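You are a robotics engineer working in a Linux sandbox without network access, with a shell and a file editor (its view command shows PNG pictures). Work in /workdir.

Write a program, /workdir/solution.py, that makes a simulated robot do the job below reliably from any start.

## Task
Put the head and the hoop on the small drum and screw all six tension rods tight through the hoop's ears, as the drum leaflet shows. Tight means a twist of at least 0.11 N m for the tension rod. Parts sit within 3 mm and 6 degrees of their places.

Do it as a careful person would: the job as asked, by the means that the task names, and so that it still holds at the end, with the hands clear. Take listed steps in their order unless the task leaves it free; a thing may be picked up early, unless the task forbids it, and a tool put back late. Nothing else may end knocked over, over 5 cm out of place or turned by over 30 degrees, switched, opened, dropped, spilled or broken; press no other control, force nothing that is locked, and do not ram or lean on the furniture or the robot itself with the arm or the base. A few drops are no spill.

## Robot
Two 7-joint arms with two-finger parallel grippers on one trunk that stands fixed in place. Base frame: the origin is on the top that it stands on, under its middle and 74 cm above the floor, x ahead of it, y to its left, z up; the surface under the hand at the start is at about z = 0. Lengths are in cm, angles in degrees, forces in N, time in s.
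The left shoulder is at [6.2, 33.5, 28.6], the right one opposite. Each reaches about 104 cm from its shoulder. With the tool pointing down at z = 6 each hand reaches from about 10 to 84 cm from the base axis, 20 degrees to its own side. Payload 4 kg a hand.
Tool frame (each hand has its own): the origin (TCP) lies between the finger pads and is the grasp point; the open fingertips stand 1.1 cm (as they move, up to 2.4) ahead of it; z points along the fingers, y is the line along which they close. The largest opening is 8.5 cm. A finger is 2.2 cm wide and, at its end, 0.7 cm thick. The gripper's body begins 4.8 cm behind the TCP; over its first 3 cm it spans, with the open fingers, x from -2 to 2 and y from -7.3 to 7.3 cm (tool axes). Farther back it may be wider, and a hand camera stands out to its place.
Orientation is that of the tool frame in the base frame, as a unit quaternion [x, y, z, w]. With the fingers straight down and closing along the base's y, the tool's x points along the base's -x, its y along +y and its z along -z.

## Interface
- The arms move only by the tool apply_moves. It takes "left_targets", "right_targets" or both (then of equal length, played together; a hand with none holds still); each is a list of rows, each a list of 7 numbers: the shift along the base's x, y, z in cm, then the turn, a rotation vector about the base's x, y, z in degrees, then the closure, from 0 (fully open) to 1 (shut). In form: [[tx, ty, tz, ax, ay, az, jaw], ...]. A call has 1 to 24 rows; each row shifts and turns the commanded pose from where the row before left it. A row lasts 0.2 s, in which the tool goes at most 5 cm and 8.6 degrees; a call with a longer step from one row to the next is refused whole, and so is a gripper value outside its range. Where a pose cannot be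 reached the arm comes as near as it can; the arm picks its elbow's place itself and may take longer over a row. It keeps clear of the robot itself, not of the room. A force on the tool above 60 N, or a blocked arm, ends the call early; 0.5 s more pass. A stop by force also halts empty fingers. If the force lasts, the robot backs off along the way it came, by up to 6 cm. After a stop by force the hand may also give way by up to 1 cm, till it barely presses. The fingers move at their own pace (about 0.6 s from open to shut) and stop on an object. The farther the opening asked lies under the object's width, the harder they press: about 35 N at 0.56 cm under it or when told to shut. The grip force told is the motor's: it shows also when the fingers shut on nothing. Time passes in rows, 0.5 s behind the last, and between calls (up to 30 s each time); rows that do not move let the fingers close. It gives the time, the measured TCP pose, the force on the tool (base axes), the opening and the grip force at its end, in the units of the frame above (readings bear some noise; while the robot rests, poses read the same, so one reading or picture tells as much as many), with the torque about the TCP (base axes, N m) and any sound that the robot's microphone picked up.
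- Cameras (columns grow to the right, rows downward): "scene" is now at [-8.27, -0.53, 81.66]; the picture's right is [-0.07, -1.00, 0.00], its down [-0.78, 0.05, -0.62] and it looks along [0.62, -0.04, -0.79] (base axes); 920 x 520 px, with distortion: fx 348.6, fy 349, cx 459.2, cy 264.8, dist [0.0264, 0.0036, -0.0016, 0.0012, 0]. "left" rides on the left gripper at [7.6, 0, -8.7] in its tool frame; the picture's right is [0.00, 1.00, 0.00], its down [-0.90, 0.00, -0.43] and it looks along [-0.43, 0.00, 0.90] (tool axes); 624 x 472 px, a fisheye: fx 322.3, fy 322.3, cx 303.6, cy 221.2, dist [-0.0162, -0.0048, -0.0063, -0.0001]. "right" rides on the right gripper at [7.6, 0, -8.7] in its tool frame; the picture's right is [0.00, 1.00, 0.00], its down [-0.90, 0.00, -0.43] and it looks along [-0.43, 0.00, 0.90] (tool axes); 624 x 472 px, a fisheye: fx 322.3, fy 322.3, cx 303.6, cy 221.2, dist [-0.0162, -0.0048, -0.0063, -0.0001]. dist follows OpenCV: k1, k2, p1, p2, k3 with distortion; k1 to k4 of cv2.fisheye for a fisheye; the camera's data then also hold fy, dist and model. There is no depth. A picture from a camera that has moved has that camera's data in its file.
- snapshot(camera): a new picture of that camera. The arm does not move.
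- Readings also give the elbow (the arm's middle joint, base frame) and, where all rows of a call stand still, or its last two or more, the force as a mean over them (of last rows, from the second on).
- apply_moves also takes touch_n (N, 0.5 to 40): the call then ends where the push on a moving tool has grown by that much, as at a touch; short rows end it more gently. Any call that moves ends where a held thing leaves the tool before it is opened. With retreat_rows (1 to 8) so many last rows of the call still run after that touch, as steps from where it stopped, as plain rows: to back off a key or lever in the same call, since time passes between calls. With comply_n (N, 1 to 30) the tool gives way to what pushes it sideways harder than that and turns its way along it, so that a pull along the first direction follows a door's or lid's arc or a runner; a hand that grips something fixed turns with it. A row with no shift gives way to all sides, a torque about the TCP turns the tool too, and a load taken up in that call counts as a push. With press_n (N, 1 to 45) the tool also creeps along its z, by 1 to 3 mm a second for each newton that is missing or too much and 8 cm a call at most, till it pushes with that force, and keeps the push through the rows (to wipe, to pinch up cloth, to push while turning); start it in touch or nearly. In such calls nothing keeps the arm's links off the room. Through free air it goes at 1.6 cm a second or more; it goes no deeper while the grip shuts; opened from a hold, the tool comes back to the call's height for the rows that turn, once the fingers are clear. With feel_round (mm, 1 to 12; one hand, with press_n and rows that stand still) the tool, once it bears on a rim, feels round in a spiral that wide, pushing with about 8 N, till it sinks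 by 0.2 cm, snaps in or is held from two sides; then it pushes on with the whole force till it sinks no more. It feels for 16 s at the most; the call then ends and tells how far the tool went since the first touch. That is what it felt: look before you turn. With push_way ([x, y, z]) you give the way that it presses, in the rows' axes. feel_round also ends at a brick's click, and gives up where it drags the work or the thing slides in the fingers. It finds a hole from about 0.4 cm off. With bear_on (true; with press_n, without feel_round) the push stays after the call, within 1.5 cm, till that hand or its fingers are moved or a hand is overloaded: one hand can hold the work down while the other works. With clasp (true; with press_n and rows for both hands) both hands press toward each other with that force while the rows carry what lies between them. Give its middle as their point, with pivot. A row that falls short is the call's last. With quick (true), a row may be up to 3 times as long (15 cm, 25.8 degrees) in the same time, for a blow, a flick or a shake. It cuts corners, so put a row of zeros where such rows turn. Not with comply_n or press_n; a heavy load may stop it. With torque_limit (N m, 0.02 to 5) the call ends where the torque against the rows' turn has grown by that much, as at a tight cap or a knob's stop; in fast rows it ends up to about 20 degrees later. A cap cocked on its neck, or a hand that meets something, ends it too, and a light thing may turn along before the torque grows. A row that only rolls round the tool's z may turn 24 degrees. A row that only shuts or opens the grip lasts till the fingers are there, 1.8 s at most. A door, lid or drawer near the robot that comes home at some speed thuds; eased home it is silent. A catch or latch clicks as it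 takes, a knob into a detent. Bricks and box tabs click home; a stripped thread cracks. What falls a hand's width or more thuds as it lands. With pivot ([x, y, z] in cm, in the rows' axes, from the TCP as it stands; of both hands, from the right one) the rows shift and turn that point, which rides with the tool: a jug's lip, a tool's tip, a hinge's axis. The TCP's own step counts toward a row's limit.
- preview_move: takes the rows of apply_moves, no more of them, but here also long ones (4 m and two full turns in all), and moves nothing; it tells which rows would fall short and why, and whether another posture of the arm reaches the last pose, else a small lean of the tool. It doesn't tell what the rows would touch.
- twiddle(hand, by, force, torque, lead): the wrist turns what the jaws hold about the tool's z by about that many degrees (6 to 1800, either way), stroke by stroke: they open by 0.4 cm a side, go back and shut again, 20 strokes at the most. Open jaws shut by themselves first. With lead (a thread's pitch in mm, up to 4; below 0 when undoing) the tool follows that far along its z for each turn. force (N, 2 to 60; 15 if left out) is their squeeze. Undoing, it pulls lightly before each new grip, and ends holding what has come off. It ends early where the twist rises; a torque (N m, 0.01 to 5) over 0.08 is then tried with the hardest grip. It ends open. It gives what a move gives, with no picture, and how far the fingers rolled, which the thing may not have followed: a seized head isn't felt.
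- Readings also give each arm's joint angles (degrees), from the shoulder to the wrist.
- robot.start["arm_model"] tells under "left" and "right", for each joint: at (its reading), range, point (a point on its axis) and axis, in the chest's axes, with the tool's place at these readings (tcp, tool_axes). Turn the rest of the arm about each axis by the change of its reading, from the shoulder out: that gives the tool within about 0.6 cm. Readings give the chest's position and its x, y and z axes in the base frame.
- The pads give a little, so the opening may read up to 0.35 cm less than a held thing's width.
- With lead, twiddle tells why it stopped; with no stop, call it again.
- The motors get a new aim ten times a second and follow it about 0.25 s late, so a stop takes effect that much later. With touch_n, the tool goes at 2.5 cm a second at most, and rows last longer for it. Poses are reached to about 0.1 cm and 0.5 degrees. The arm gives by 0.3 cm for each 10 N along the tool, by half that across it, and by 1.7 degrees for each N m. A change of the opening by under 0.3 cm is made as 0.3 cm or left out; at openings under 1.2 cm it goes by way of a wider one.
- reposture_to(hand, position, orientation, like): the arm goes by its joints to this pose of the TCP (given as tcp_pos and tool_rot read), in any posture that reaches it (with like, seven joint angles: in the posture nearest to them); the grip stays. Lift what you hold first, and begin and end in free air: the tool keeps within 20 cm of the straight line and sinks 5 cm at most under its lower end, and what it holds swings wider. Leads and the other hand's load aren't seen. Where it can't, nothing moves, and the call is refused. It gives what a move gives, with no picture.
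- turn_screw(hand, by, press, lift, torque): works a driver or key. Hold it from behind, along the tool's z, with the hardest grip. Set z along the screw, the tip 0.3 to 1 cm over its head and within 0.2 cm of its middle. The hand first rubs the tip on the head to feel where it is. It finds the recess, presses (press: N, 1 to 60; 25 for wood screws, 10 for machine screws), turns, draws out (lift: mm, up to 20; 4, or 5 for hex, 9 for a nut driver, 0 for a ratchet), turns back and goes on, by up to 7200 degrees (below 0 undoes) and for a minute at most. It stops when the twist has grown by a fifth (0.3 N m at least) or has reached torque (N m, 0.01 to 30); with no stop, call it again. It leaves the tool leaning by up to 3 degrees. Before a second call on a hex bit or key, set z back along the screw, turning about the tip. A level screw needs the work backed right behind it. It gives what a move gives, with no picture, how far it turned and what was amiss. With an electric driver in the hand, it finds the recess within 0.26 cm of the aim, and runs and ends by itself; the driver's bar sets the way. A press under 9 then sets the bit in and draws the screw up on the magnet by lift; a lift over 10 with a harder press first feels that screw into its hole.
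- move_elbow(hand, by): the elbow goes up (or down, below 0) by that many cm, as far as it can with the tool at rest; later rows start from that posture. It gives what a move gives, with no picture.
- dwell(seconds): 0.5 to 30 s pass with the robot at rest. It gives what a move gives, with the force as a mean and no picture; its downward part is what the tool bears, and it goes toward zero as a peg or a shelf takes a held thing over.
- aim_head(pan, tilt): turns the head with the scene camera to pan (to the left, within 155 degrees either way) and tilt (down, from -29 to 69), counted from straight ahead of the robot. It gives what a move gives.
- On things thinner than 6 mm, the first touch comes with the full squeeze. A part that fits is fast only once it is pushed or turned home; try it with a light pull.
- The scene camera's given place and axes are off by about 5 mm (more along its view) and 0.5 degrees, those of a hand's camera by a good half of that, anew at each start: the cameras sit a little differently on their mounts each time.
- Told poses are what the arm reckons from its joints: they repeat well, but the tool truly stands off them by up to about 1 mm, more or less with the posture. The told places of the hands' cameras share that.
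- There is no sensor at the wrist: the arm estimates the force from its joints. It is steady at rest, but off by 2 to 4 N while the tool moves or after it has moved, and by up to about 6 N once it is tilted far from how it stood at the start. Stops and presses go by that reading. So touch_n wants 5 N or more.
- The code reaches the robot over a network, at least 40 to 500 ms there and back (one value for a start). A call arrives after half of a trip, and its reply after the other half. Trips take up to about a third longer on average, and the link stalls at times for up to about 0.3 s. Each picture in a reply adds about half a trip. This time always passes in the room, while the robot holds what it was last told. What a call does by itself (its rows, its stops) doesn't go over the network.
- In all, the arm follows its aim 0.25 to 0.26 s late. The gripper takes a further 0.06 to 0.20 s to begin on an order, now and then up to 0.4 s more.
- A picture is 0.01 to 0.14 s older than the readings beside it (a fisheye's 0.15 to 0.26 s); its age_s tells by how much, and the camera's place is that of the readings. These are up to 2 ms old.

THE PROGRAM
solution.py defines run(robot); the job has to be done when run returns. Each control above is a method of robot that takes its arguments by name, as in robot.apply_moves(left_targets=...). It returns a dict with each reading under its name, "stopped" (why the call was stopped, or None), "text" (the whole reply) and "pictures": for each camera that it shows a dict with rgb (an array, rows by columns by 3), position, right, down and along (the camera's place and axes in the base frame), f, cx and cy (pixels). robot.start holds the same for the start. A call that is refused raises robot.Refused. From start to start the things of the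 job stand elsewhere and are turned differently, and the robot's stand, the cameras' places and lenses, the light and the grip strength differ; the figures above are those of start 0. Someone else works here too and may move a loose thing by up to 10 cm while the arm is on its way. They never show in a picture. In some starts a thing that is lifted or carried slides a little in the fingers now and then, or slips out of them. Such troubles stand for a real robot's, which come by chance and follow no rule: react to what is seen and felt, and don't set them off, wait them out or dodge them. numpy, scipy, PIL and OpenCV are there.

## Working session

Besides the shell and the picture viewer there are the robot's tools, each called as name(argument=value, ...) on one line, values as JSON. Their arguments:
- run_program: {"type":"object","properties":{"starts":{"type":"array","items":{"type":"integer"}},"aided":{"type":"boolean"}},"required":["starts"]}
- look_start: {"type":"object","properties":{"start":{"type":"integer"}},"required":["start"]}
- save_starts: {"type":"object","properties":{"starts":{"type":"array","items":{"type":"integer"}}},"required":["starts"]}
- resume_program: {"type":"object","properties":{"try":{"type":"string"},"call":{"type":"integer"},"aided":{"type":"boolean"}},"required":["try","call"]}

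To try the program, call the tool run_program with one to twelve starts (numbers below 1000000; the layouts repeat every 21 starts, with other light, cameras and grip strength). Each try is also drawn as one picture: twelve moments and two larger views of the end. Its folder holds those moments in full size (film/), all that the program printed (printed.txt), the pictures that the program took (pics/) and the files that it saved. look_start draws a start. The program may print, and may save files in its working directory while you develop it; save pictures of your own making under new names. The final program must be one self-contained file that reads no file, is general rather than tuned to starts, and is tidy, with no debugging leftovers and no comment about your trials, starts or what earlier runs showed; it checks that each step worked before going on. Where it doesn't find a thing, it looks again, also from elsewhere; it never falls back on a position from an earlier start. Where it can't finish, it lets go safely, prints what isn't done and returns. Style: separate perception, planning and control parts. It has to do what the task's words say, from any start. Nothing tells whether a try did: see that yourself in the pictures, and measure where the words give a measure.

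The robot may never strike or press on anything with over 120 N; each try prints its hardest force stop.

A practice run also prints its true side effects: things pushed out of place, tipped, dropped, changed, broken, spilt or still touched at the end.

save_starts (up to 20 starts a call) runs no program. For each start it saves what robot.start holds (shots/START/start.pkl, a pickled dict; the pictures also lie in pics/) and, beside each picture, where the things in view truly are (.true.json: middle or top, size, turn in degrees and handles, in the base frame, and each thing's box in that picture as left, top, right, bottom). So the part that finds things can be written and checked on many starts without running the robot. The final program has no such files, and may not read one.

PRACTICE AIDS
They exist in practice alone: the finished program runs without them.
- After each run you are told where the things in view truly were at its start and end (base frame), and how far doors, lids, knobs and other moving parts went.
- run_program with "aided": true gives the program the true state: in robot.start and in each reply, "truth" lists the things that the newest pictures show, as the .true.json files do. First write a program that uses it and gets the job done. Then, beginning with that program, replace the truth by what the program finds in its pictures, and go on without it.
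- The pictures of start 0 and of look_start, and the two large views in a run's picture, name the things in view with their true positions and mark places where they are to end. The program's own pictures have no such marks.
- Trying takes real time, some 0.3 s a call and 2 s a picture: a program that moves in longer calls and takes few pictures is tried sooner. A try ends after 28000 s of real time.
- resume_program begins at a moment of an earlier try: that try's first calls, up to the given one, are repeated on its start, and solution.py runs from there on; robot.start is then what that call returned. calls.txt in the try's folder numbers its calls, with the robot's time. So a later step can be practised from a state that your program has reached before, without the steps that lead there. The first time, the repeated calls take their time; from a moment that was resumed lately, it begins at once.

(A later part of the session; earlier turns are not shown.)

run_program(starts=[77,78,80,81,82,83,84,85,86,87,88,89])

```text
start 77: the program ran to its end; ended at 1145 s after 608 calls; force stops 0; side effects: none; picture: runs/039_start77/film.png
truly, at the start (base frame, cm): drum head middle [47.0, -37.0, 4.5], turned 90.0 degrees; drum hoop middle [47.0, 14.0, 2.1], turned 90.0 degrees; tension rod middle [63.8, -26.5, 4.7], turned -180.0 degrees; tension rod middle [63.8, -33.0, 4.7], turned -180.0 degrees; tension rod middle [63.8, -39.5, 4.7], turned -180.0 degrees; tension rod middle [63.8, 3.5, 4.7], turned -180.0 degrees; tension rod middle [63.8, 10.0, 4.7], turned -180.0 degrees; tension rod middle [63.8, 16.5, 4.7], turned -180.0 degrees; small drum shell middle [50.0, -11.5, 5.3], turned 90.0 degrees; small drum tray middle [52.0, -11.5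, 2.5], turned 90.0 degrees; reel deck zero button middle [59.2, -77.5, 15.4], slid to -0.0 (shut 0.0, open 0.2); drum leaflet middle [20.5, -0.2, 13.3], turned 82.0 degrees; reel deck stop button middle [63.4, -77.5, 15.4], slid to -0.0 (shut 0.0, open 0.2); reel deck play button middle [67.6, -77.5, 15.4], slid to -0.0 (shut 0.0, open 0.2)
truly, at the end (base frame, cm): drum head middle [50.0, -11.4, 9.0], turned 86.0 degrees; drum hoop middle [50.0, -11.4, 10.1], turned 86.0 degrees; tension rod middle [49.3, -20.7, 9.6], turned 86.0 degrees; tension rod middle [57.7, -16.7, 9.6], turned 86.0 degrees; tension rod middle [41.7, -15.5, 9.6], turned 86.0 degrees; tension rod middle [50.8, -2.2, 9.6], turned -95.0 degrees; tension rod middle [58.4, -7.4, 9.6], turned -94.0 degrees; tension rod middle [42.4, -6.2, 9.6], turned -94.0 degrees; small drum shell middle [50.0, -11.5, 5.3], turned 86.0 degrees; small drum tray middle [52.0, -11.5, 2.5], turned 90.0 degrees; drum leaflet middle [20.5, -0.2, 13.3], turned 82.0 degrees; reel deck zero button middle [59.2, -77.5, 15.4], slid to -0.0 (shut 0.0, open 0.2)
truly, parts that move: reel deck zero button slides from 0 (shut) to 2 (open) mm: -0 at the start, -0 to -0 on the way, -0 at the end; reel deck stop button slides from 0 (shut) to 2 (open) mm: -0 at the start, -0 to -0 on the way, -0 at the end; reel deck play button slides from 0 (shut) to 2 (open) mm: -0 at the start, -0 to -0 on the way, -0 at the end
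Rod 1 is tight: it has borne 0.46 N m.
Rod 2 is tight: it has borne 0.55 N m.
Rod 3 is tight: it has borne 0.38 N m.
Rod 4 is tight: it has borne 0.32 N m.
Rod 5 is tight: it has borne 0.43 N m.
Rod 6 is tight: it has borne 0.46 N m.
The drum is assembled.

start 78: the program ran to its end; ended at 1172 s after 618 calls; force stops 0; side effects: none; picture: runs/039_start78/film.png
truly, at the start (base frame, cm): drum head middle [47.0, -27.0, 4.5], turned 90.0 degrees; drum hoop middle [47.0, 24.0, 2.1], turned 90.0 degrees; tension rod middle [63.8, -16.5, 4.7], turned -180.0 degrees; tension rod middle [63.8, -23.0, 4.7], turned -180.0 degrees; tension rod middle [63.8, -29.5, 4.7], turned -180.0 degrees; tension rod middle [63.8, 13.5, 4.7], turned -180.0 degrees; tension rod middle [63.8, 20.0, 4.7], turned -180.0 degrees; tension rod middle [63.8, 26.5, 4.7], turned -180.0 degrees; drum leaflet middle [21.7, 4.7, 13.3], turned 85.0 degrees; small drum shell middle [50.0, -1.5, 5.3], turned 90.0 degrees; small drum tray middle [52.0, -1.5, 2.5], turned 90.0 degrees; reel deck zero button middle [59.2, -67.5, 15.4], slid to -0.0 (shut 0.0, open 0.2); reel deck stop button middle [63.4, -67.5, 15.4], slid to -0.0 (shut 0.0, open 0.2)
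truly, at the end (base frame, cm): drum head middle [50.0, -1.3, 9.0], turned 83.0 degrees; drum hoop middle [50.0, -1.4, 10.1], turned 84.0 degrees; tension rod middle [49.0, -10.6, 9.6], turned 83.0 degrees; tension rod middle [41.5, -5.1, 9.6], turned 84.0 degrees; tension rod middle [57.5, -6.9, 9.6], turned 84.0 degrees; tension rod middle [51.0, 7.9, 9.6], turned -96.0 degrees; tension rod middle [58.5, 2.4, 9.6], turned -97.0 degrees; tension rod middle [42.5, 4.1, 9.6], turned -96.0 degrees; small drum shell middle [50.0, -1.4, 5.3], turned 84.0 degrees; small drum tray middle [52.0, -1.5, 2.5], turned 90.0 degrees; drum leaflet middle [21.7, 4.7, 13.3], turned 85.0 degrees; reel deck zero button middle [59.2, -67.5, 15.4], slid to -0.0 (shut 0.0, open 0.2)
truly, parts that move: reel deck zero button slides from 0 (shut) to 2 (open) mm: -0 at the start, -0 to -0 on the way, -0 at the end; reel deck stop button slides from 0 (shut) to 2 (open) mm: -0 at the start, -0 to -0 on the way, -0 at the end; reel deck play button slides from 0 (shut) to 2 (open) mm: -0 at the start, -0 to -0 on the way, -0 at the end; reel deck wind button slides from 0 (shut) to 2 (open) mm: -0 at the start, -0 to -0 on the way, -0 at the end; reel deck rewind button slides from 0 (shut) to 2 (open) mm: -0 at the start, -0 to -0 on the way, -0 at the end
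Trouble while putting the hoop on: stopped in row 5 (left hand): the held thing left the tool; the commanded pose is now the measured one
Rod 1 is tight: it has borne 0.66 N m.
Rod 2 is tight: it has borne 0.33 N m.
Rod 3 is tight: it has borne 0.50 N m.
Rod 4 is tight: it has borne 0.50 N m.
Rod 5 is tight: it has borne 0.55 N m.
Rod 6 is tight: it has borne 0.47 N m.
The drum is assembled.

start 80: the program ran to its end; ended at 1259 s after 618 calls; force stops 0; side effects: none; picture: runs/039_start80/film.png
truly, at the start (base frame, cm): drum head middle [47.0, -32.0, 4.5], turned 90.0 degrees; drum hoop middle [47.0, 19.0, 2.1], turned 90.0 degrees; tension rod middle [63.8, -21.5, 4.7], turned -180.0 degrees; tension rod middle [63.8, -28.0, 4.7], turned -180.0 degrees; tension rod middle [63.8, -34.5, 4.7], turned -180.0 degrees; tension rod middle [63.8, 8.5, 4.7], turned -180.0 degrees; tension rod middle [63.8, 15.0, 4.7], turned -180.0 degrees; tension rod middle [63.8, 21.5, 4.7], turned -180.0 degrees; small drum shell middle [50.0, -6.5, 5.3], turned 90.0 degrees; small drum tray middle [52.0, -6.5, 2.5], turned 90.0 degrees; drum leaflet middle [18.3, -3.7, 13.3], turned 95.0 degrees; reel deck zero button middle [59.2, -72.5, 15.4], slid to -0.0 (shut 0.0, open 0.2); reel deck stop button middle [63.4, -72.5, 15.4], slid to -0.0 (shut 0.0, open 0.2); reel deck play button middle [67.6, -72.5, 15.4], slid to -0.0 (shut 0.0, open 0.2)
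truly, at the end (base frame, cm): drum head middle [50.1, -6.4, 9.0], turned 85.0 degrees; drum hoop middle [50.1, -6.4, 10.1], turned 85.0 degrees; tension rod middle [49.3, -15.7, 9.6], turned 85.0 degrees; tension rod middle [57.8, -11.8, 9.6], turned 85.0 degrees; tension rod middle [41.7, -10.3, 9.6], turned 84.0 degrees; tension rod middle [51.0, 2.9, 9.6], turned -96.0 degrees; tension rod middle [58.6, -2.5, 9.6], turned -95.0 degrees; tension rod middle [42.6, -1.0, 9.6], turned -96.0 degrees; small drum shell middle [50.2, -6.4, 5.3], turned 85.0 degrees; small drum tray middle [52.0, -6.5, 2.5], turned 90.0 degrees; reel deck zero button middle [59.2, -72.5, 15.4], slid to -0.0 (shut 0.0, open 0.2)
truly, parts that move: reel deck zero button slides from 0 (shut) to 2 (open) mm: -0 at the start, -0 to -0 on the way, -0 at the end; reel deck stop button slides from 0 (shut) to 2 (open) mm: -0 at the start, -0 to -0 on the way, -0 at the end; reel deck play button slides from 0 (shut) to 2 (open) mm: -0 at the start, -0 to -0 on the way, -0 at the end
Rod 1 is tight: it has borne 0.56 N m.
Rod 2 is tight: it has borne 0.58 N m.
Rod 3 is tight: it has borne 0.40 N m.
Rod 4 is tight: it has borne 0.40 N m.
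Rod 5 is tight: it has borne 0.41 N m.
Rod 6 is tight: it has borne 0.49 N m.
The drum is assembled.

start 81: the program ran to its end; ended at 1249 s after 611 calls; force stops 0; side effects: none; picture: runs/039_start81/film.png
truly, at the start (base frame, cm): drum head middle [47.0, -27.0, 4.5], turned 90.0 degrees; drum hoop middle [47.0, 24.0, 2.1], turned 90.0 degrees; tension rod middle [63.8, -16.5, 4.7], turned -180.0 degrees; tension rod middle [63.8, -23.0, 4.7], turned -180.0 degrees; tension rod middle [63.8, -29.5, 4.7], turned -180.0 degrees; tension rod middle [63.8, 13.5, 4.7], turned -180.0 degrees; tension rod middle [63.8, 20.0, 4.7], turned -180.0 degrees; tension rod middle [63.8, 26.5, 4.7], turned -180.0 degrees; drum leaflet middle [20.3, 2.1, 13.3], turned 91.0 degrees; small drum shell middle [50.0, -1.5, 5.3], turned 90.0 degrees; small drum tray middle [52.0, -1.5, 2.5], turned 90.0 degrees
truly, at the end (base frame, cm): drum head middle [49.9, -1.4, 9.0], turned 86.0 degrees; drum hoop middle [49.9, -1.5, 10.1], turned 86.0 degrees; tension rod middle [49.4, -10.7, 9.6], turned 86.0 degrees; tension rod middle [57.7, -6.6, 9.6], turned 88.0 degrees; tension rod middle [41.6, -5.6, 9.6], turned 86.0 degrees; tension rod middle [50.5, 7.8, 9.6], turned -94.0 degrees; tension rod middle [58.3, 2.7, 9.6], turned -94.0 degrees; tension rod middle [42.2, 3.7, 9.6], turned -93.0 degrees; small drum shell middle [50.0, -1.4, 5.3], turned 86.0 degrees; small drum tray middle [52.0, -1.5, 2.5], turned 90.0 degrees; drum leaflet middle [20.3, 2.1, 13.3], turned 91.0 degrees; reel deck zero button middle [59.2, -67.5, 15.4], slid to -0.0 (shut 0.0, open 0.2)
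truly, parts that move: reel deck zero button slides from 0 (shut) to 2 (open) mm: -0 at the start, -0 to -0 on the way, -0 at the end; reel deck stop button slides from 0 (shut) to 2 (open) mm: -0 at the start, -0 to -0 on the way, -0 at the end; reel deck play button slides from 0 (shut) to 2 (open) mm: -0 at the start, -0 to -0 on the way, -0 at the end; reel deck wind button slides from 0 (shut) to 2 (open) mm: -0 at the start, -0 to -0 on the way, -0 at the end; reel deck rewind button slides from 0 (shut) to 2 (open) mm: -0 at the start, -0 to -0 on the way, -0 at the end
Rod 1 is tight: it has borne 0.37 N m.
Rod 2 is tight: it has borne 0.32 N m.
Rod 3 is tight: it has borne 0.45 N m.
Rod 4 is tight: it has borne 0.51 N m.
Rod 5 is tight: it has borne 0.56 N m.
Rod 6 is tight: it has borne 0.37 N m.
The drum is assembled.

start 82: the program ran to its end; ended at 1168 s after 626 calls; force stops 0; side effects: none; picture: runs/039_start82/film.png
truly, at the start (base frame, cm): drum head middle [47.0, -17.0, 4.5], turned 90.0 degrees; drum hoop middle [47.0, 34.0, 2.1], turned 90.0 degrees; tension rod middle [63.8, -6.5, 4.7], turned -180.0 degrees; tension rod middle [63.8, -13.0, 4.7], turned -180.0 degrees; tension rod middle [63.8, -19.5, 4.7], turned -180.0 degrees; tension rod middle [63.8, 23.5, 4.7], turned -180.0 degrees; tension rod middle [63.8, 30.0, 4.7], turned -180.0 degrees; tension rod middle [63.8, 36.5, 4.7], turned -180.0 degrees; small drum shell middle [50.0, 8.5, 5.3], turned 90.0 degrees; reel deck zero button middle [59.2, -57.5, 15.4], slid to -0.0 (shut 0.0, open 0.2); small drum tray middle [52.0, 8.5, 2.5], turned 90.0 degrees; reel deck stop button middle [63.4, -57.5, 15.4], slid to -0.0 (shut 0.0, open 0.2); drum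 leaflet middle [19.0, 2.5, 13.3], turned 100.0 degrees; reel deck play button middle [67.6, -57.5, 15.4], slid to -0.0 (shut 0.0, open 0.2); reel deck wind button middle [71.8, -57.5, 15.4], slid to -0.0 (shut 0.0, open 0.2)
truly, at the end (base frame, cm): drum head middle [49.9, 8.4, 9.0], turned 84.0 degrees; drum hoop middle [49.8, 8.4, 10.1], turned 84.0 degrees; tension rod middle [49.0, -0.8, 9.6], turned 84.0 degrees; tension rod middle [57.5, 3.0, 9.6], turned 85.0 degrees; tension rod middle [41.4, 4.6, 9.6], turned 85.0 degrees; tension rod middle [50.8, 17.7, 9.6], turned -96.0 degrees; tension rod middle [58.4, 12.2, 9.6], turned -96.0 degrees; tension rod middle [42.4, 13.9, 9.6], turned -96.0 degrees; small drum shell middle [49.9, 8.4, 5.3], turned 84.0 degrees; small drum tray middle [52.0, 8.5, 2.5], turned 90.0 degrees; drum leaflet middle [19.0, 2.5, 13.3], turned 100.0 degrees; reel deck zero button middle [59.2, -57.5, 15.4], slid to -0.0 (shut 0.0, open 0.2)
truly, parts that move: reel deck zero button slides from 0 (shut) to 2 (open) mm: -0 at the start, -0 to -0 on the way, -0 at the end; reel deck stop button slides from 0 (shut) to 2 (open) mm: -0 at the start, -0 to -0 on the way, -0 at the end; reel deck play button slides from 0 (shut) to 2 (open) mm: -0 at the start, -0 to -0 on the way, -0 at the end; reel deck wind button slides from 0 (shut) to 2 (open) mm: -0 at the start, -0 to -0 on the way, -0 at the end; reel deck rewind button slides from 0 (shut) to 2 (open) mm: -0 at the start, -0 to -0 on the way, -0 at the end
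Rod 1 is tight: it has borne 0.36 N m.
Rod 2 is tight: it has borne 0.44 N m.
Rod 3 is tight: it has borne 0.47 N m.
Rod 4 is tight: it has borne 0.53 N m.
Rod 5 is tight: it has borne 0.38 N m.
Rod 6 is tight: it has borne 0.51 N m.
The drum is assembled.

start 83: the program ran to its end; ended at 1226 s after 607 calls; force stops 0; side effects: none; picture: runs/039_start83/film.png
truly, at the start (base frame, cm): drum head middle [42.0, -32.0, 4.5], turned 90.0 degrees; drum hoop middle [42.0, 19.0, 2.1], turned 90.0 degrees; tension rod middle [58.8, -21.5, 4.7], turned -180.0 degrees; tension rod middle [58.8, -28.0, 4.7], turned -180.0 degrees; tension rod middle [58.8, -34.5, 4.7], turned -180.0 degrees; tension rod middle [58.8, 8.5, 4.7], turned -180.0 degrees; tension rod middle [58.8, 15.0, 4.7], turned -180.0 degrees; tension rod middle [58.8, 21.5, 4.7], turned -180.0 degrees; small drum shell middle [45.0, -6.5, 5.3], turned 90.0 degrees; small drum tray middle [47.0, -6.5, 2.5], turned 90.0 degrees; drum leaflet middle [17.1, -2.2, 13.3], turned 92.0 degrees
truly, at the end (base frame, cm): drum head middle [45.1, -6.4, 9.0], turned 87.0 degrees; drum hoop middle [45.1, -6.4, 10.1], turned 87.0 degrees; tension rod middle [44.5, -15.7, 9.6], turned 86.0 degrees; tension rod middle [52.8, -11.6, 9.6], turned 86.0 degrees; tension rod middle [36.8, -10.6, 9.6], turned 86.0 degrees; tension rod middle [45.7, 2.9, 9.6], turned -94.0 degrees; tension rod middle [53.4, -2.3, 9.6], turned -93.0 degrees; tension rod middle [37.4, -1.3, 9.6], turned -94.0 degrees; small drum shell middle [45.1, -6.4, 5.3], turned 86.0 degrees; small drum tray middle [47.0, -6.5, 2.5], turned 90.0 degrees; drum leaflet middle [17.1, -2.2, 13.3], turned 92.0 degrees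; reel deck zero button middle [54.2, -72.5, 15.4], slid to -0.0 (shut 0.0, open 0.2)
truly, parts that move: reel deck zero button slides from 0 (shut) to 2 (open) mm: -0 at the start, -0 to -0 on the way, -0 at the end; reel deck stop button slides from 0 (shut) to 2 (open) mm: -0 at the start, -0 to -0 on the way, -0 at the end; reel deck play button slides from 0 (shut) to 2 (open) mm: -0 at the start, -0 to -0 on the way, -0 at the end; reel deck wind button slides from 0 (shut) to 2 (open) mm: -0 at the start, -0 to -0 on the way, -0 at the end; reel deck rewind button slides from 0 (shut) to 2 (open) mm: -0 at the start, -0 to -0 on the way, -0 at the end
Rod 1 is tight: it has borne 0.37 N m.
Rod 2 is tight: it has borne 0.42 N m.
Rod 3 is tight: it has borne 0.43 N m.
Rod 4 is tight: it has borne 0.44 N m.
Rod 5 is tight: it has borne 0.44 N m.
Rod 6 is tight: it has borne 0.38 N m.
The drum is assembled.

start 84: the program ran to its end; ended at 1158 s after 616 calls; force stops 0; side effects: none; picture: runs/039_start84/film.png
truly, at the start (base frame, cm): drum head middle [47.0, -27.0, 4.5], turned 90.0 degrees; drum hoop middle [47.0, 24.0, 2.1], turned 90.0 degrees; tension rod middle [63.8, -16.5, 4.7], turned -180.0 degrees; tension rod middle [63.8, -23.0, 4.7], turned -180.0 degrees; tension rod middle [63.8, -29.5, 4.7], turned -180.0 degrees; tension rod middle [63.8, 13.5, 4.7], turned -180.0 degrees; tension rod middle [63.8, 20.0, 4.7], turned -180.0 degrees; tension rod middle [63.8, 26.5, 4.7], turned -180.0 degrees; drum leaflet middle [19.0, -2.2, 13.3], turned 84.0 degrees; small drum shell middle [50.0, -1.5, 5.3], turned 90.0 degrees; small drum tray middle [52.0, -1.5, 2.5], turned 90.0 degrees
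truly, at the end (base frame, cm): drum head middle [50.1, -1.5, 9.0], turned 83.0 degrees; drum hoop middle [50.1, -1.5, 10.1], turned 83.0 degrees; tension rod middle [48.9, -10.8, 9.6], turned 82.0 degrees; tension rod middle [57.5, -7.2, 9.6], turned 83.0 degrees; tension rod middle [41.5, -5.1, 9.6], turned 83.0 degrees; tension rod middle [51.3, 7.7, 9.6], turned -98.0 degrees; tension rod middle [58.7, 2.0, 9.6], turned -97.0 degrees; tension rod middle [42.7, 4.1, 9.6], turned -97.0 degrees; small drum shell middle [50.1, -1.5, 5.3], turned 83.0 degrees; small drum tray middle [52.0, -1.5, 2.5], turned 90.0 degrees; reel deck zero button middle [59.2, -67.5, 15.4], slid to -0.0 (shut 0.0, open 0.2)
truly, parts that move: reel deck zero button slides from 0 (shut) to 2 (open) mm: -0 at the start, -0 to -0 on the way, -0 at the end; reel deck stop button slides from 0 (shut) to 2 (open) mm: -0 at the start, -0 to -0 on the way, -0 at the end; reel deck play button slides from 0 (shut) to 2 (open) mm: -0 at the start, -0 to -0 on the way, -0 at the end; reel deck wind button slides from 0 (shut) to 2 (open) mm: -0 at the start, -0 to -0 on the way, -0 at the end; reel deck rewind button slides from 0 (shut) to 2 (open) mm: -0 at the start, -0 to -0 on the way, -0 at the end
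Rod 1 is tight: it has borne 0.53 N m.
Rod 2 is tight: it has borne 0.50 N m.
Rod 3 is tight: it has borne 0.65 N m.
Rod 4 is tight: it has borne 0.44 N m.
Rod 5 is tight: it has borne 0.54 N m.
Rod 6 is tight: it has borne 0.62 N m.
The drum is assembled.

start 85: the program ran to its end; ended at 1174 s after 623 calls; force stops 0; side effects: none; picture: runs/039_start85/film.png
truly, at the start (base frame, cm): drum head middle [47.0, -37.0, 4.5], turned 90.0 degrees; drum hoop middle [47.0, 14.0, 2.1], turned 90.0 degrees; tension rod middle [63.8, -26.5, 4.7], turned -180.0 degrees; tension rod middle [63.8, -33.0, 4.7], turned -180.0 degrees; tension rod middle [63.8, -39.5, 4.7], turned -180.0 degrees; tension rod middle [63.8, 3.5, 4.7], turned -180.0 degrees; tension rod middle [63.8, 10.0, 4.7], turned -180.0 degrees; tension rod middle [63.8, 16.5, 4.7], turned -180.0 degrees; small drum shell middle [50.0, -11.5, 5.3], turned 90.0 degrees; drum leaflet middle [20.4, -3.1, 13.3], turned 84.0 degrees; reel deck zero button middle [59.2, -77.5, 15.4], slid to -0.0 (shut 0.0, open 0.2); small drum tray middle [52.0, -11.5, 2.5], turned 90.0 degrees; reel deck stop button middle [63.4, -77.5, 15.4], slid to -0.0 (shut 0.0, open 0.2)
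truly, at the end (base frame, cm): drum head middle [50.0, -11.3, 9.0], turned 85.0 degrees; drum hoop middle [49.9, -11.3, 10.1], turned 84.0 degrees; tension rod middle [49.0, -20.5, 9.6], turned 84.0 degrees; tension rod middle [57.5, -16.8, 9.6], turned 84.0 degrees; tension rod middle [41.5, -15.1, 9.6], turned 84.0 degrees; tension rod middle [51.0, -2.1, 9.6], turned -97.0 degrees; tension rod middle [58.5, -7.5, 9.6], turned -96.0 degrees; tension rod middle [42.5, -5.8, 9.6], turned -96.0 degrees; small drum shell middle [50.0, -11.3, 5.3], turned 84.0 degrees; small drum tray middle [52.0, -11.5, 2.5], turned 90.0 degrees; drum leaflet middle [20.4, -3.1, 13.3], turned 84.0 degrees; reel deck zero button middle [59.2, -77.5, 15.4], slid to -0.0 (shut 0.0, open 0.2)
truly, parts that move: reel deck zero button slides from 0 (shut) to 2 (open) mm: -0 at the start, -0 to -0 on the way, -0 at the end; reel deck stop button slides from 0 (shut) to 2 (open) mm: -0 at the start, -0 to -0 on the way, -0 at the end; reel deck play button slides from 0 (shut) to 2 (open) mm: -0 at the start, -0 to -0 on the way, -0 at the end; reel deck wind button slides from 0 (shut) to 2 (open) mm: -0 at the start, -0 to -0 on the way, -0 at the end; reel deck rewind button slides from 0 (shut) to 2 (open) mm: -0 at the start, -0 to -0 on the way, -0 at the end
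Trouble while putting the hoop on: the hoop is not where it was seen
Rod 1 is tight: it has borne 0.40 N m.
Rod 2 is tight: it has borne 0.56 N m.
Rod 3 is tight: it has borne 0.60 N m.
Rod 4 is tight: it has borne 0.66 N m.
Rod 5 is tight: it has borne 0.51 N m.
Rod 6 is tight: it has borne 0.47 N m.
The drum is assembled.

start 86: the program ran to its end; ended at 1173 s after 622 calls; force stops 0; side effects: none; picture: runs/039_start86/film.png
truly, at the start (base frame, cm): drum head middle [47.0, -17.0, 4.5], turned 90.0 degrees; drum hoop middle [47.0, 34.0, 2.1], turned 90.0 degrees; tension rod middle [63.8, -6.5, 4.7], turned -180.0 degrees; tension rod middle [63.8, -13.0, 4.7], turned -180.0 degrees; tension rod middle [63.8, -19.5, 4.7], turned -180.0 degrees; tension rod middle [63.8, 23.5, 4.7], turned -180.0 degrees; tension rod middle [63.8, 30.0, 4.7], turned -180.0 degrees; tension rod middle [63.8, 36.5, 4.7], turned -180.0 degrees; drum leaflet middle [20.3, 1.8, 13.3], turned 87.0 degrees; small drum shell middle [50.0, 8.5, 5.3], turned 90.0 degrees; small drum tray middle [52.0, 8.5, 2.5], turned 90.0 degrees
truly, at the end (base frame, cm): drum head middle [50.0, 8.8, 9.0], turned 87.0 degrees; drum hoop middle [50.0, 8.8, 10.1], turned 87.0 degrees; tension rod middle [49.5, -0.4, 9.6], turned 88.0 degrees; tension rod middle [57.8, 3.8, 9.6], turned 88.0 degrees; tension rod middle [41.7, 4.6, 9.6], turned 87.0 degrees; tension rod middle [50.5, 18.1, 9.6], turned -92.0 degrees; tension rod middle [58.3, 13.1, 9.6], turned -93.0 degrees; tension rod middle [42.2, 13.9, 9.6], turned -93.0 degrees; small drum shell middle [50.0, 8.9, 5.3], turned 87.0 degrees; small drum tray middle [52.0, 8.6, 2.5], turned 90.0 degrees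; drum leaflet middle [20.3, 1.8, 13.3], turned 87.0 degrees
truly, parts that move: reel deck zero button slides from 0 (shut) to 2 (open) mm: -0 at the start, -0 to -0 on the way, -0 at the end; reel deck stop button slides from 0 (shut) to 2 (open) mm: -0 at the start, -0 to -0 on the way, -0 at the end; reel deck play button slides from 0 (shut) to 2 (open) mm: -0 at the start, -0 to -0 on the way, -0 at the end; reel deck wind button slides from 0 (shut) to 2 (open) mm: -0 at the start, -0 to -0 on the way, -0 at the end; reel deck rewind button slides from 0 (shut) to 2 (open) mm: -0 at the start, -0 to -0 on the way, -0 at the end
Rod 1 is tight: it has borne 0.44 N m.
Rod 2 is tight: it has borne 0.32 N m.
Rod 3 is tight: it has borne 0.51 N m.
Rod 4 is tight: it has borne 0.43 N m.
Rod 5 is tight: it has borne 0.49 N m.
Rod 6 is tight: it has borne 0.60 N m.
The drum is assembled.

start 87: the program ran to its end; ended at 1254 s after 617 calls; force stops 0; side effects: none; picture: runs/039_start87/film.png
truly, at the start (base frame, cm): drum head middle [47.0, -17.0, 4.5], turned 90.0 degrees; drum hoop middle [47.0, 34.0, 2.1], turned 90.0 degrees; tension rod middle [63.8, -6.5, 4.7], turned -180.0 degrees; tension rod middle [63.8, -13.0, 4.7], turned -180.0 degrees; tension rod middle [63.8, -19.5, 4.7], turned -180.0 degrees; tension rod middle [63.8, 23.5, 4.7], turned -180.0 degrees; tension rod middle [63.8, 30.0, 4.7], turned -180.0 degrees; tension rod middle [63.8, 36.5, 4.7], turned -180.0 degrees; small drum shell middle [50.0, 8.5, 5.3], turned 90.0 degrees; small drum tray middle [52.0, 8.5, 2.5], turned 90.0 degrees; reel deck zero button middle [59.2, -57.5, 15.4], slid to -0.0 (shut 0.0, open 0.2); reel deck stop button middle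 [63.4, -57.5, 15.4], slid to -0.0 (shut 0.0, open 0.2); reel deck play button middle [67.6, -57.5, 15.4], slid to -0.0 (shut 0.0, open 0.2); drum leaflet middle [19.3, -0.1, 13.3], turned 82.0 degrees; reel deck wind button middle [71.8, -57.5, 15.4], slid to -0.0 (shut 0.0, open 0.2); reel deck rewind button middle [76.0, -57.5, 15.4], slid to -0.0 (shut 0.0, open 0.2)
truly, at the end (base frame, cm): drum head middle [49.8, 8.3, 9.0], turned 82.0 degrees; drum hoop middle [49.8, 8.3, 10.1], turned 82.0 degrees; tension rod middle [57.2, 2.5, 9.6], turned 82.0 degrees; tension rod middle [48.6, -1.0, 9.6], turned 82.0 degrees; tension rod middle [41.2, 4.7, 9.6], turned 82.0 degrees; tension rod middle [51.1, 17.5, 9.6], turned -98.0 degrees; tension rod middle [58.5, 11.8, 9.6], turned -97.0 degrees; tension rod middle [42.5, 14.0, 9.6], turned -98.0 degrees; small drum shell middle [49.9, 8.2, 5.3], turned 82.0 degrees; small drum tray middle [52.0, 8.5, 2.5], turned 90.0 degrees; drum leaflet middle [19.3, -0.1, 13.3], turned 82.0 degrees; reel deck zero button middle [59.2, -57.5, 15.4], slid to -0.0 (shut 0.0, open 0.2)
truly, parts that move: reel deck zero button slides from 0 (shut) to 2 (open) mm: -0 at the start, -0 to -0 on the way, -0 at the end; reel deck stop button slides from 0 (shut) to 2 (open) mm: -0 at the start, -0 to -0 on the way, -0 at the end; reel deck play button slides from 0 (shut) to 2 (open) mm: -0 at the start, -0 to -0 on the way, -0 at the end; reel deck wind button slides from 0 (shut) to 2 (open) mm: -0 at the start, -0 to -0 on the way, -0 at the end; reel deck rewind button slides from 0 (shut) to 2 (open) mm: -0 at the start, -0 to -0 on the way, -0 at the end
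Rod 1 is tight: it has borne 0.47 N m.
Rod 2 is tight: it has borne 0.61 N m.
Rod 3 is tight: it has borne 0.47 N m.
Rod 4 is tight: it has borne 0.56 N m.
Rod 5 is tight: it has borne 0.71 N m.
Rod 6 is tight: it has borne 0.55 N m.
The drum is assembled.

start 88: the program ran to its end; ended at 1263 s after 609 calls; force stops 0; side effects: none; picture: runs/039_start88/film.png
truly, at the start (base frame, cm): drum head middle [42.0, -32.0, 4.5], turned 90.0 degrees; drum hoop middle [42.0, 19.0, 2.1], turned 90.0 degrees; tension rod middle [58.8, -21.5, 4.7], turned -180.0 degrees; tension rod middle [58.8, -28.0, 4.7], turned -180.0 degrees; tension rod middle [58.8, -34.5, 4.7], turned -180.0 degrees; tension rod middle [58.8, 8.5, 4.7], turned -180.0 degrees; tension rod middle [58.8, 15.0, 4.7], turned -180.0 degrees; tension rod middle [58.8, 21.5, 4.7], turned -180.0 degrees; drum leaflet middle [18.4, -3.0, 13.3], turned 92.0 degrees; small drum shell middle [45.0, -6.5, 5.3], turned 90.0 degrees; small drum tray middle [47.0, -6.5, 2.5], turned 90.0 degrees; reel deck zero button middle [54.2, -72.5, 15.4], slid to -0.0 (shut 0.0, open 0.2); reel deck stop button middle [58.4, -72.5, 15.4], slid to -0.0 (shut 0.0, open 0.2); reel deck play button middle [62.6, -72.5, 15.4], slid to -0.0 (shut 0.0, open 0.2); reel deck wind button middle [66.8, -72.5, 15.4], slid to -0.0 (shut 0.0, open 0.2)
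truly, at the end (base frame, cm): drum head middle [45.0, -6.6, 9.0], turned 83.0 degrees; drum hoop middle [45.0, -6.6, 10.1], turned 84.0 degrees; tension rod middle [43.9, -15.8, 9.6], turned 84.0 degrees; tension rod middle [52.4, -12.2, 9.6], turned 83.0 degrees; tension rod middle [36.4, -10.3, 9.6], turned 83.0 degrees; tension rod middle [46.1, 2.6, 9.6], turned -97.0 degrees; tension rod middle [53.5, -2.9, 9.6], turned -97.0 degrees; tension rod middle [37.5, -1.0, 9.6], turned -96.0 degrees; small drum shell middle [45.0, -6.6, 5.3], turned 83.0 degrees; small drum tray middle [47.0, -6.5, 2.5], turned 90.0 degrees; drum leaflet middle [18.4, -3.0, 13.3], turned 92.0 degrees; reel deck zero button middle [54.2, -72.5, 15.4], slid to -0.0 (shut 0.0, open 0.2)
truly, parts that move: reel deck zero button slides from 0 (shut) to 2 (open) mm: -0 at the start, -0 to -0 on the way, -0 at the end; reel deck stop button slides from 0 (shut) to 2 (open) mm: -0 at the start, -0 to -0 on the way, -0 at the end; reel deck play button slides from 0 (shut) to 2 (open) mm: -0 at the start, -0 to -0 on the way, -0 at the end; reel deck wind button slides from 0 (shut) to 2 (open) mm: -0 at the start, -0 to -0 on the way, -0 at the end
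Rod 1 is tight: it has borne 0.55 N m.
Rod 2 is tight: it has borne 0.37 N m.
Rod 3 is tight: it has borne 0.39 N m.
Rod 4 is tight: it has borne 0.43 N m.
Rod 5 is tight: it has borne 0.55 N m.
Rod 6 is tight: it has borne 0.84 N m.
The drum is assembled.

start 89: the program ran to its end; ended at 1144 s after 604 calls; force stops 0; side effects: none; picture: runs/039_start89/film.png
truly, at the start (base frame, cm): drum head middle [47.0, -17.0, 4.5], turned 90.0 degrees; drum hoop middle [47.0, 34.0, 2.1], turned 90.0 degrees; tension rod middle [63.8, -6.5, 4.7], turned -180.0 degrees; tension rod middle [63.8, -13.0, 4.7], turned -180.0 degrees; tension rod middle [63.8, -19.5, 4.7], turned -180.0 degrees; tension rod middle [63.8, 23.5, 4.7], turned -180.0 degrees; tension rod middle [63.8, 30.0, 4.7], turned -180.0 degrees; tension rod middle [63.8, 36.5, 4.7], turned -180.0 degrees; small drum shell middle [50.0, 8.5, 5.3], turned 90.0 degrees; small drum tray middle [52.0, 8.5, 2.5], turned 90.0 degrees; drum leaflet middle [19.9, 0.9, 13.3], turned 100.0 degrees
truly, at the end (base frame, cm): drum head middle [49.9, 8.5, 9.0], turned 82.0 degrees; drum hoop middle [49.9, 8.5, 10.1], turned 83.0 degrees; tension rod middle [48.9, -0.7, 9.6], turned 83.0 degrees; tension rod middle [57.4, 2.9, 9.6], turned 83.0 degrees; tension rod middle [41.4, 4.9, 9.6], turned 83.0 degrees; tension rod middle [51.1, 17.8, 9.6], turned -97.0 degrees; tension rod middle [58.6, 12.2, 9.6], turned -97.0 degrees; tension rod middle [42.6, 14.1, 9.6], turned -97.0 degrees; small drum shell middle [50.0, 8.5, 5.3], turned 83.0 degrees; small drum tray middle [52.0, 8.5, 2.5], turned 90.0 degrees; drum leaflet middle [19.9, 0.9, 13.3], turned 100.0 degrees; reel deck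 zero button middle [59.2, -57.5, 15.4], slid to -0.0 (shut 0.0, open 0.2)
truly, parts that move: reel deck zero button slides from 0 (shut) to 2 (open) mm: -0 at the start, -0 to -0 on the way, -0 at the end; reel deck stop button slides from 0 (shut) to 2 (open) mm: -0 at the start, -0 to -0 on the way, -0 at the end; reel deck play button slides from 0 (shut) to 2 (open) mm: -0 at the start, -0 to -0 on the way, -0 at the end; reel deck wind button slides from 0 (shut) to 2 (open) mm: -0 at the start, -0 to -0 on the way, -0 at the end; reel deck rewind button slides from 0 (shut) to 2 (open) mm: -0 at the start, -0 to -0 on the way, -0 at the end
Rod 1 is tight: it has borne 0.45 N m.
Rod 2 is tight: it has borne 0.68 N m.
Rod 3 is tight: it has borne 0.56 N m.
Rod 4 is tight: it has borne 0.39 N m.
Rod 5 is tight: it has borne 0.43 N m.
Rod 6 is tight: it has borne 0.53 N m.
The drum is assembled.
```

```bash
cd /workdir; cmp solution.py dev/old/final_039.py && cmp solution.py runs/039_start78/solution.py && echo "solution.py is the file of run 039"; grep -c . runs/039_*/printed.txt | tr '\n' ' '; echo; grep -h -v -E 'is tight|assembled' runs/039_*/printed.txt; grep -ho '[0-9.]* N m' runs/039_*/printed.txt | sort -n | sed -n '1p;$p'; grep -nE '#' solution.py | grep -iE 'start|trial|run |earlier|debug|todo'
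```

```text
solution.py is the file of run 039
runs/039_start77/printed.txt:7 runs/039_start78/printed.txt:8 runs/039_start80/printed.txt:7 runs/039_start81/printed.txt:7 runs/039_start82/printed.txt:7 runs/039_start83/printed.txt:7 runs/039_start84/printed.txt:7 runs/039_start85/printed.txt:8 runs/039_start86/printed.txt:7 runs/039_start87/printed.txt:7 runs/039_start88/printed.txt:7 runs/039_start89/printed.txt:7 
Trouble while putting the hoop on: stopped in row 5 (left hand): the held thing left the tool; the commanded pose is now the measured one
Trouble while putting the hoop on: the hoop is not where it was seen
0.32 N m
0.84 N m
```

View /workdir/runs/039_start78/film.png

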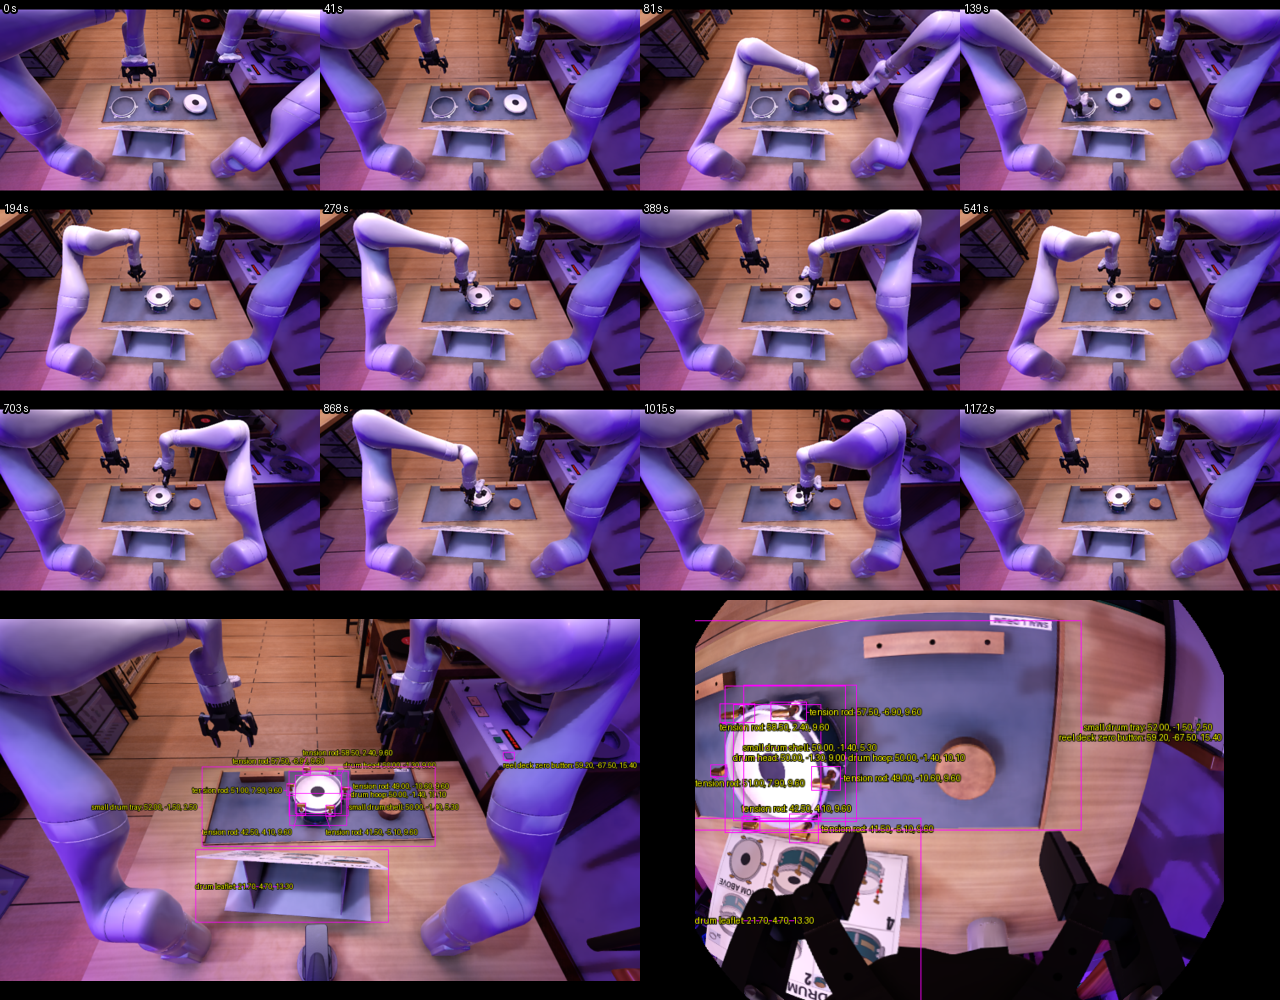

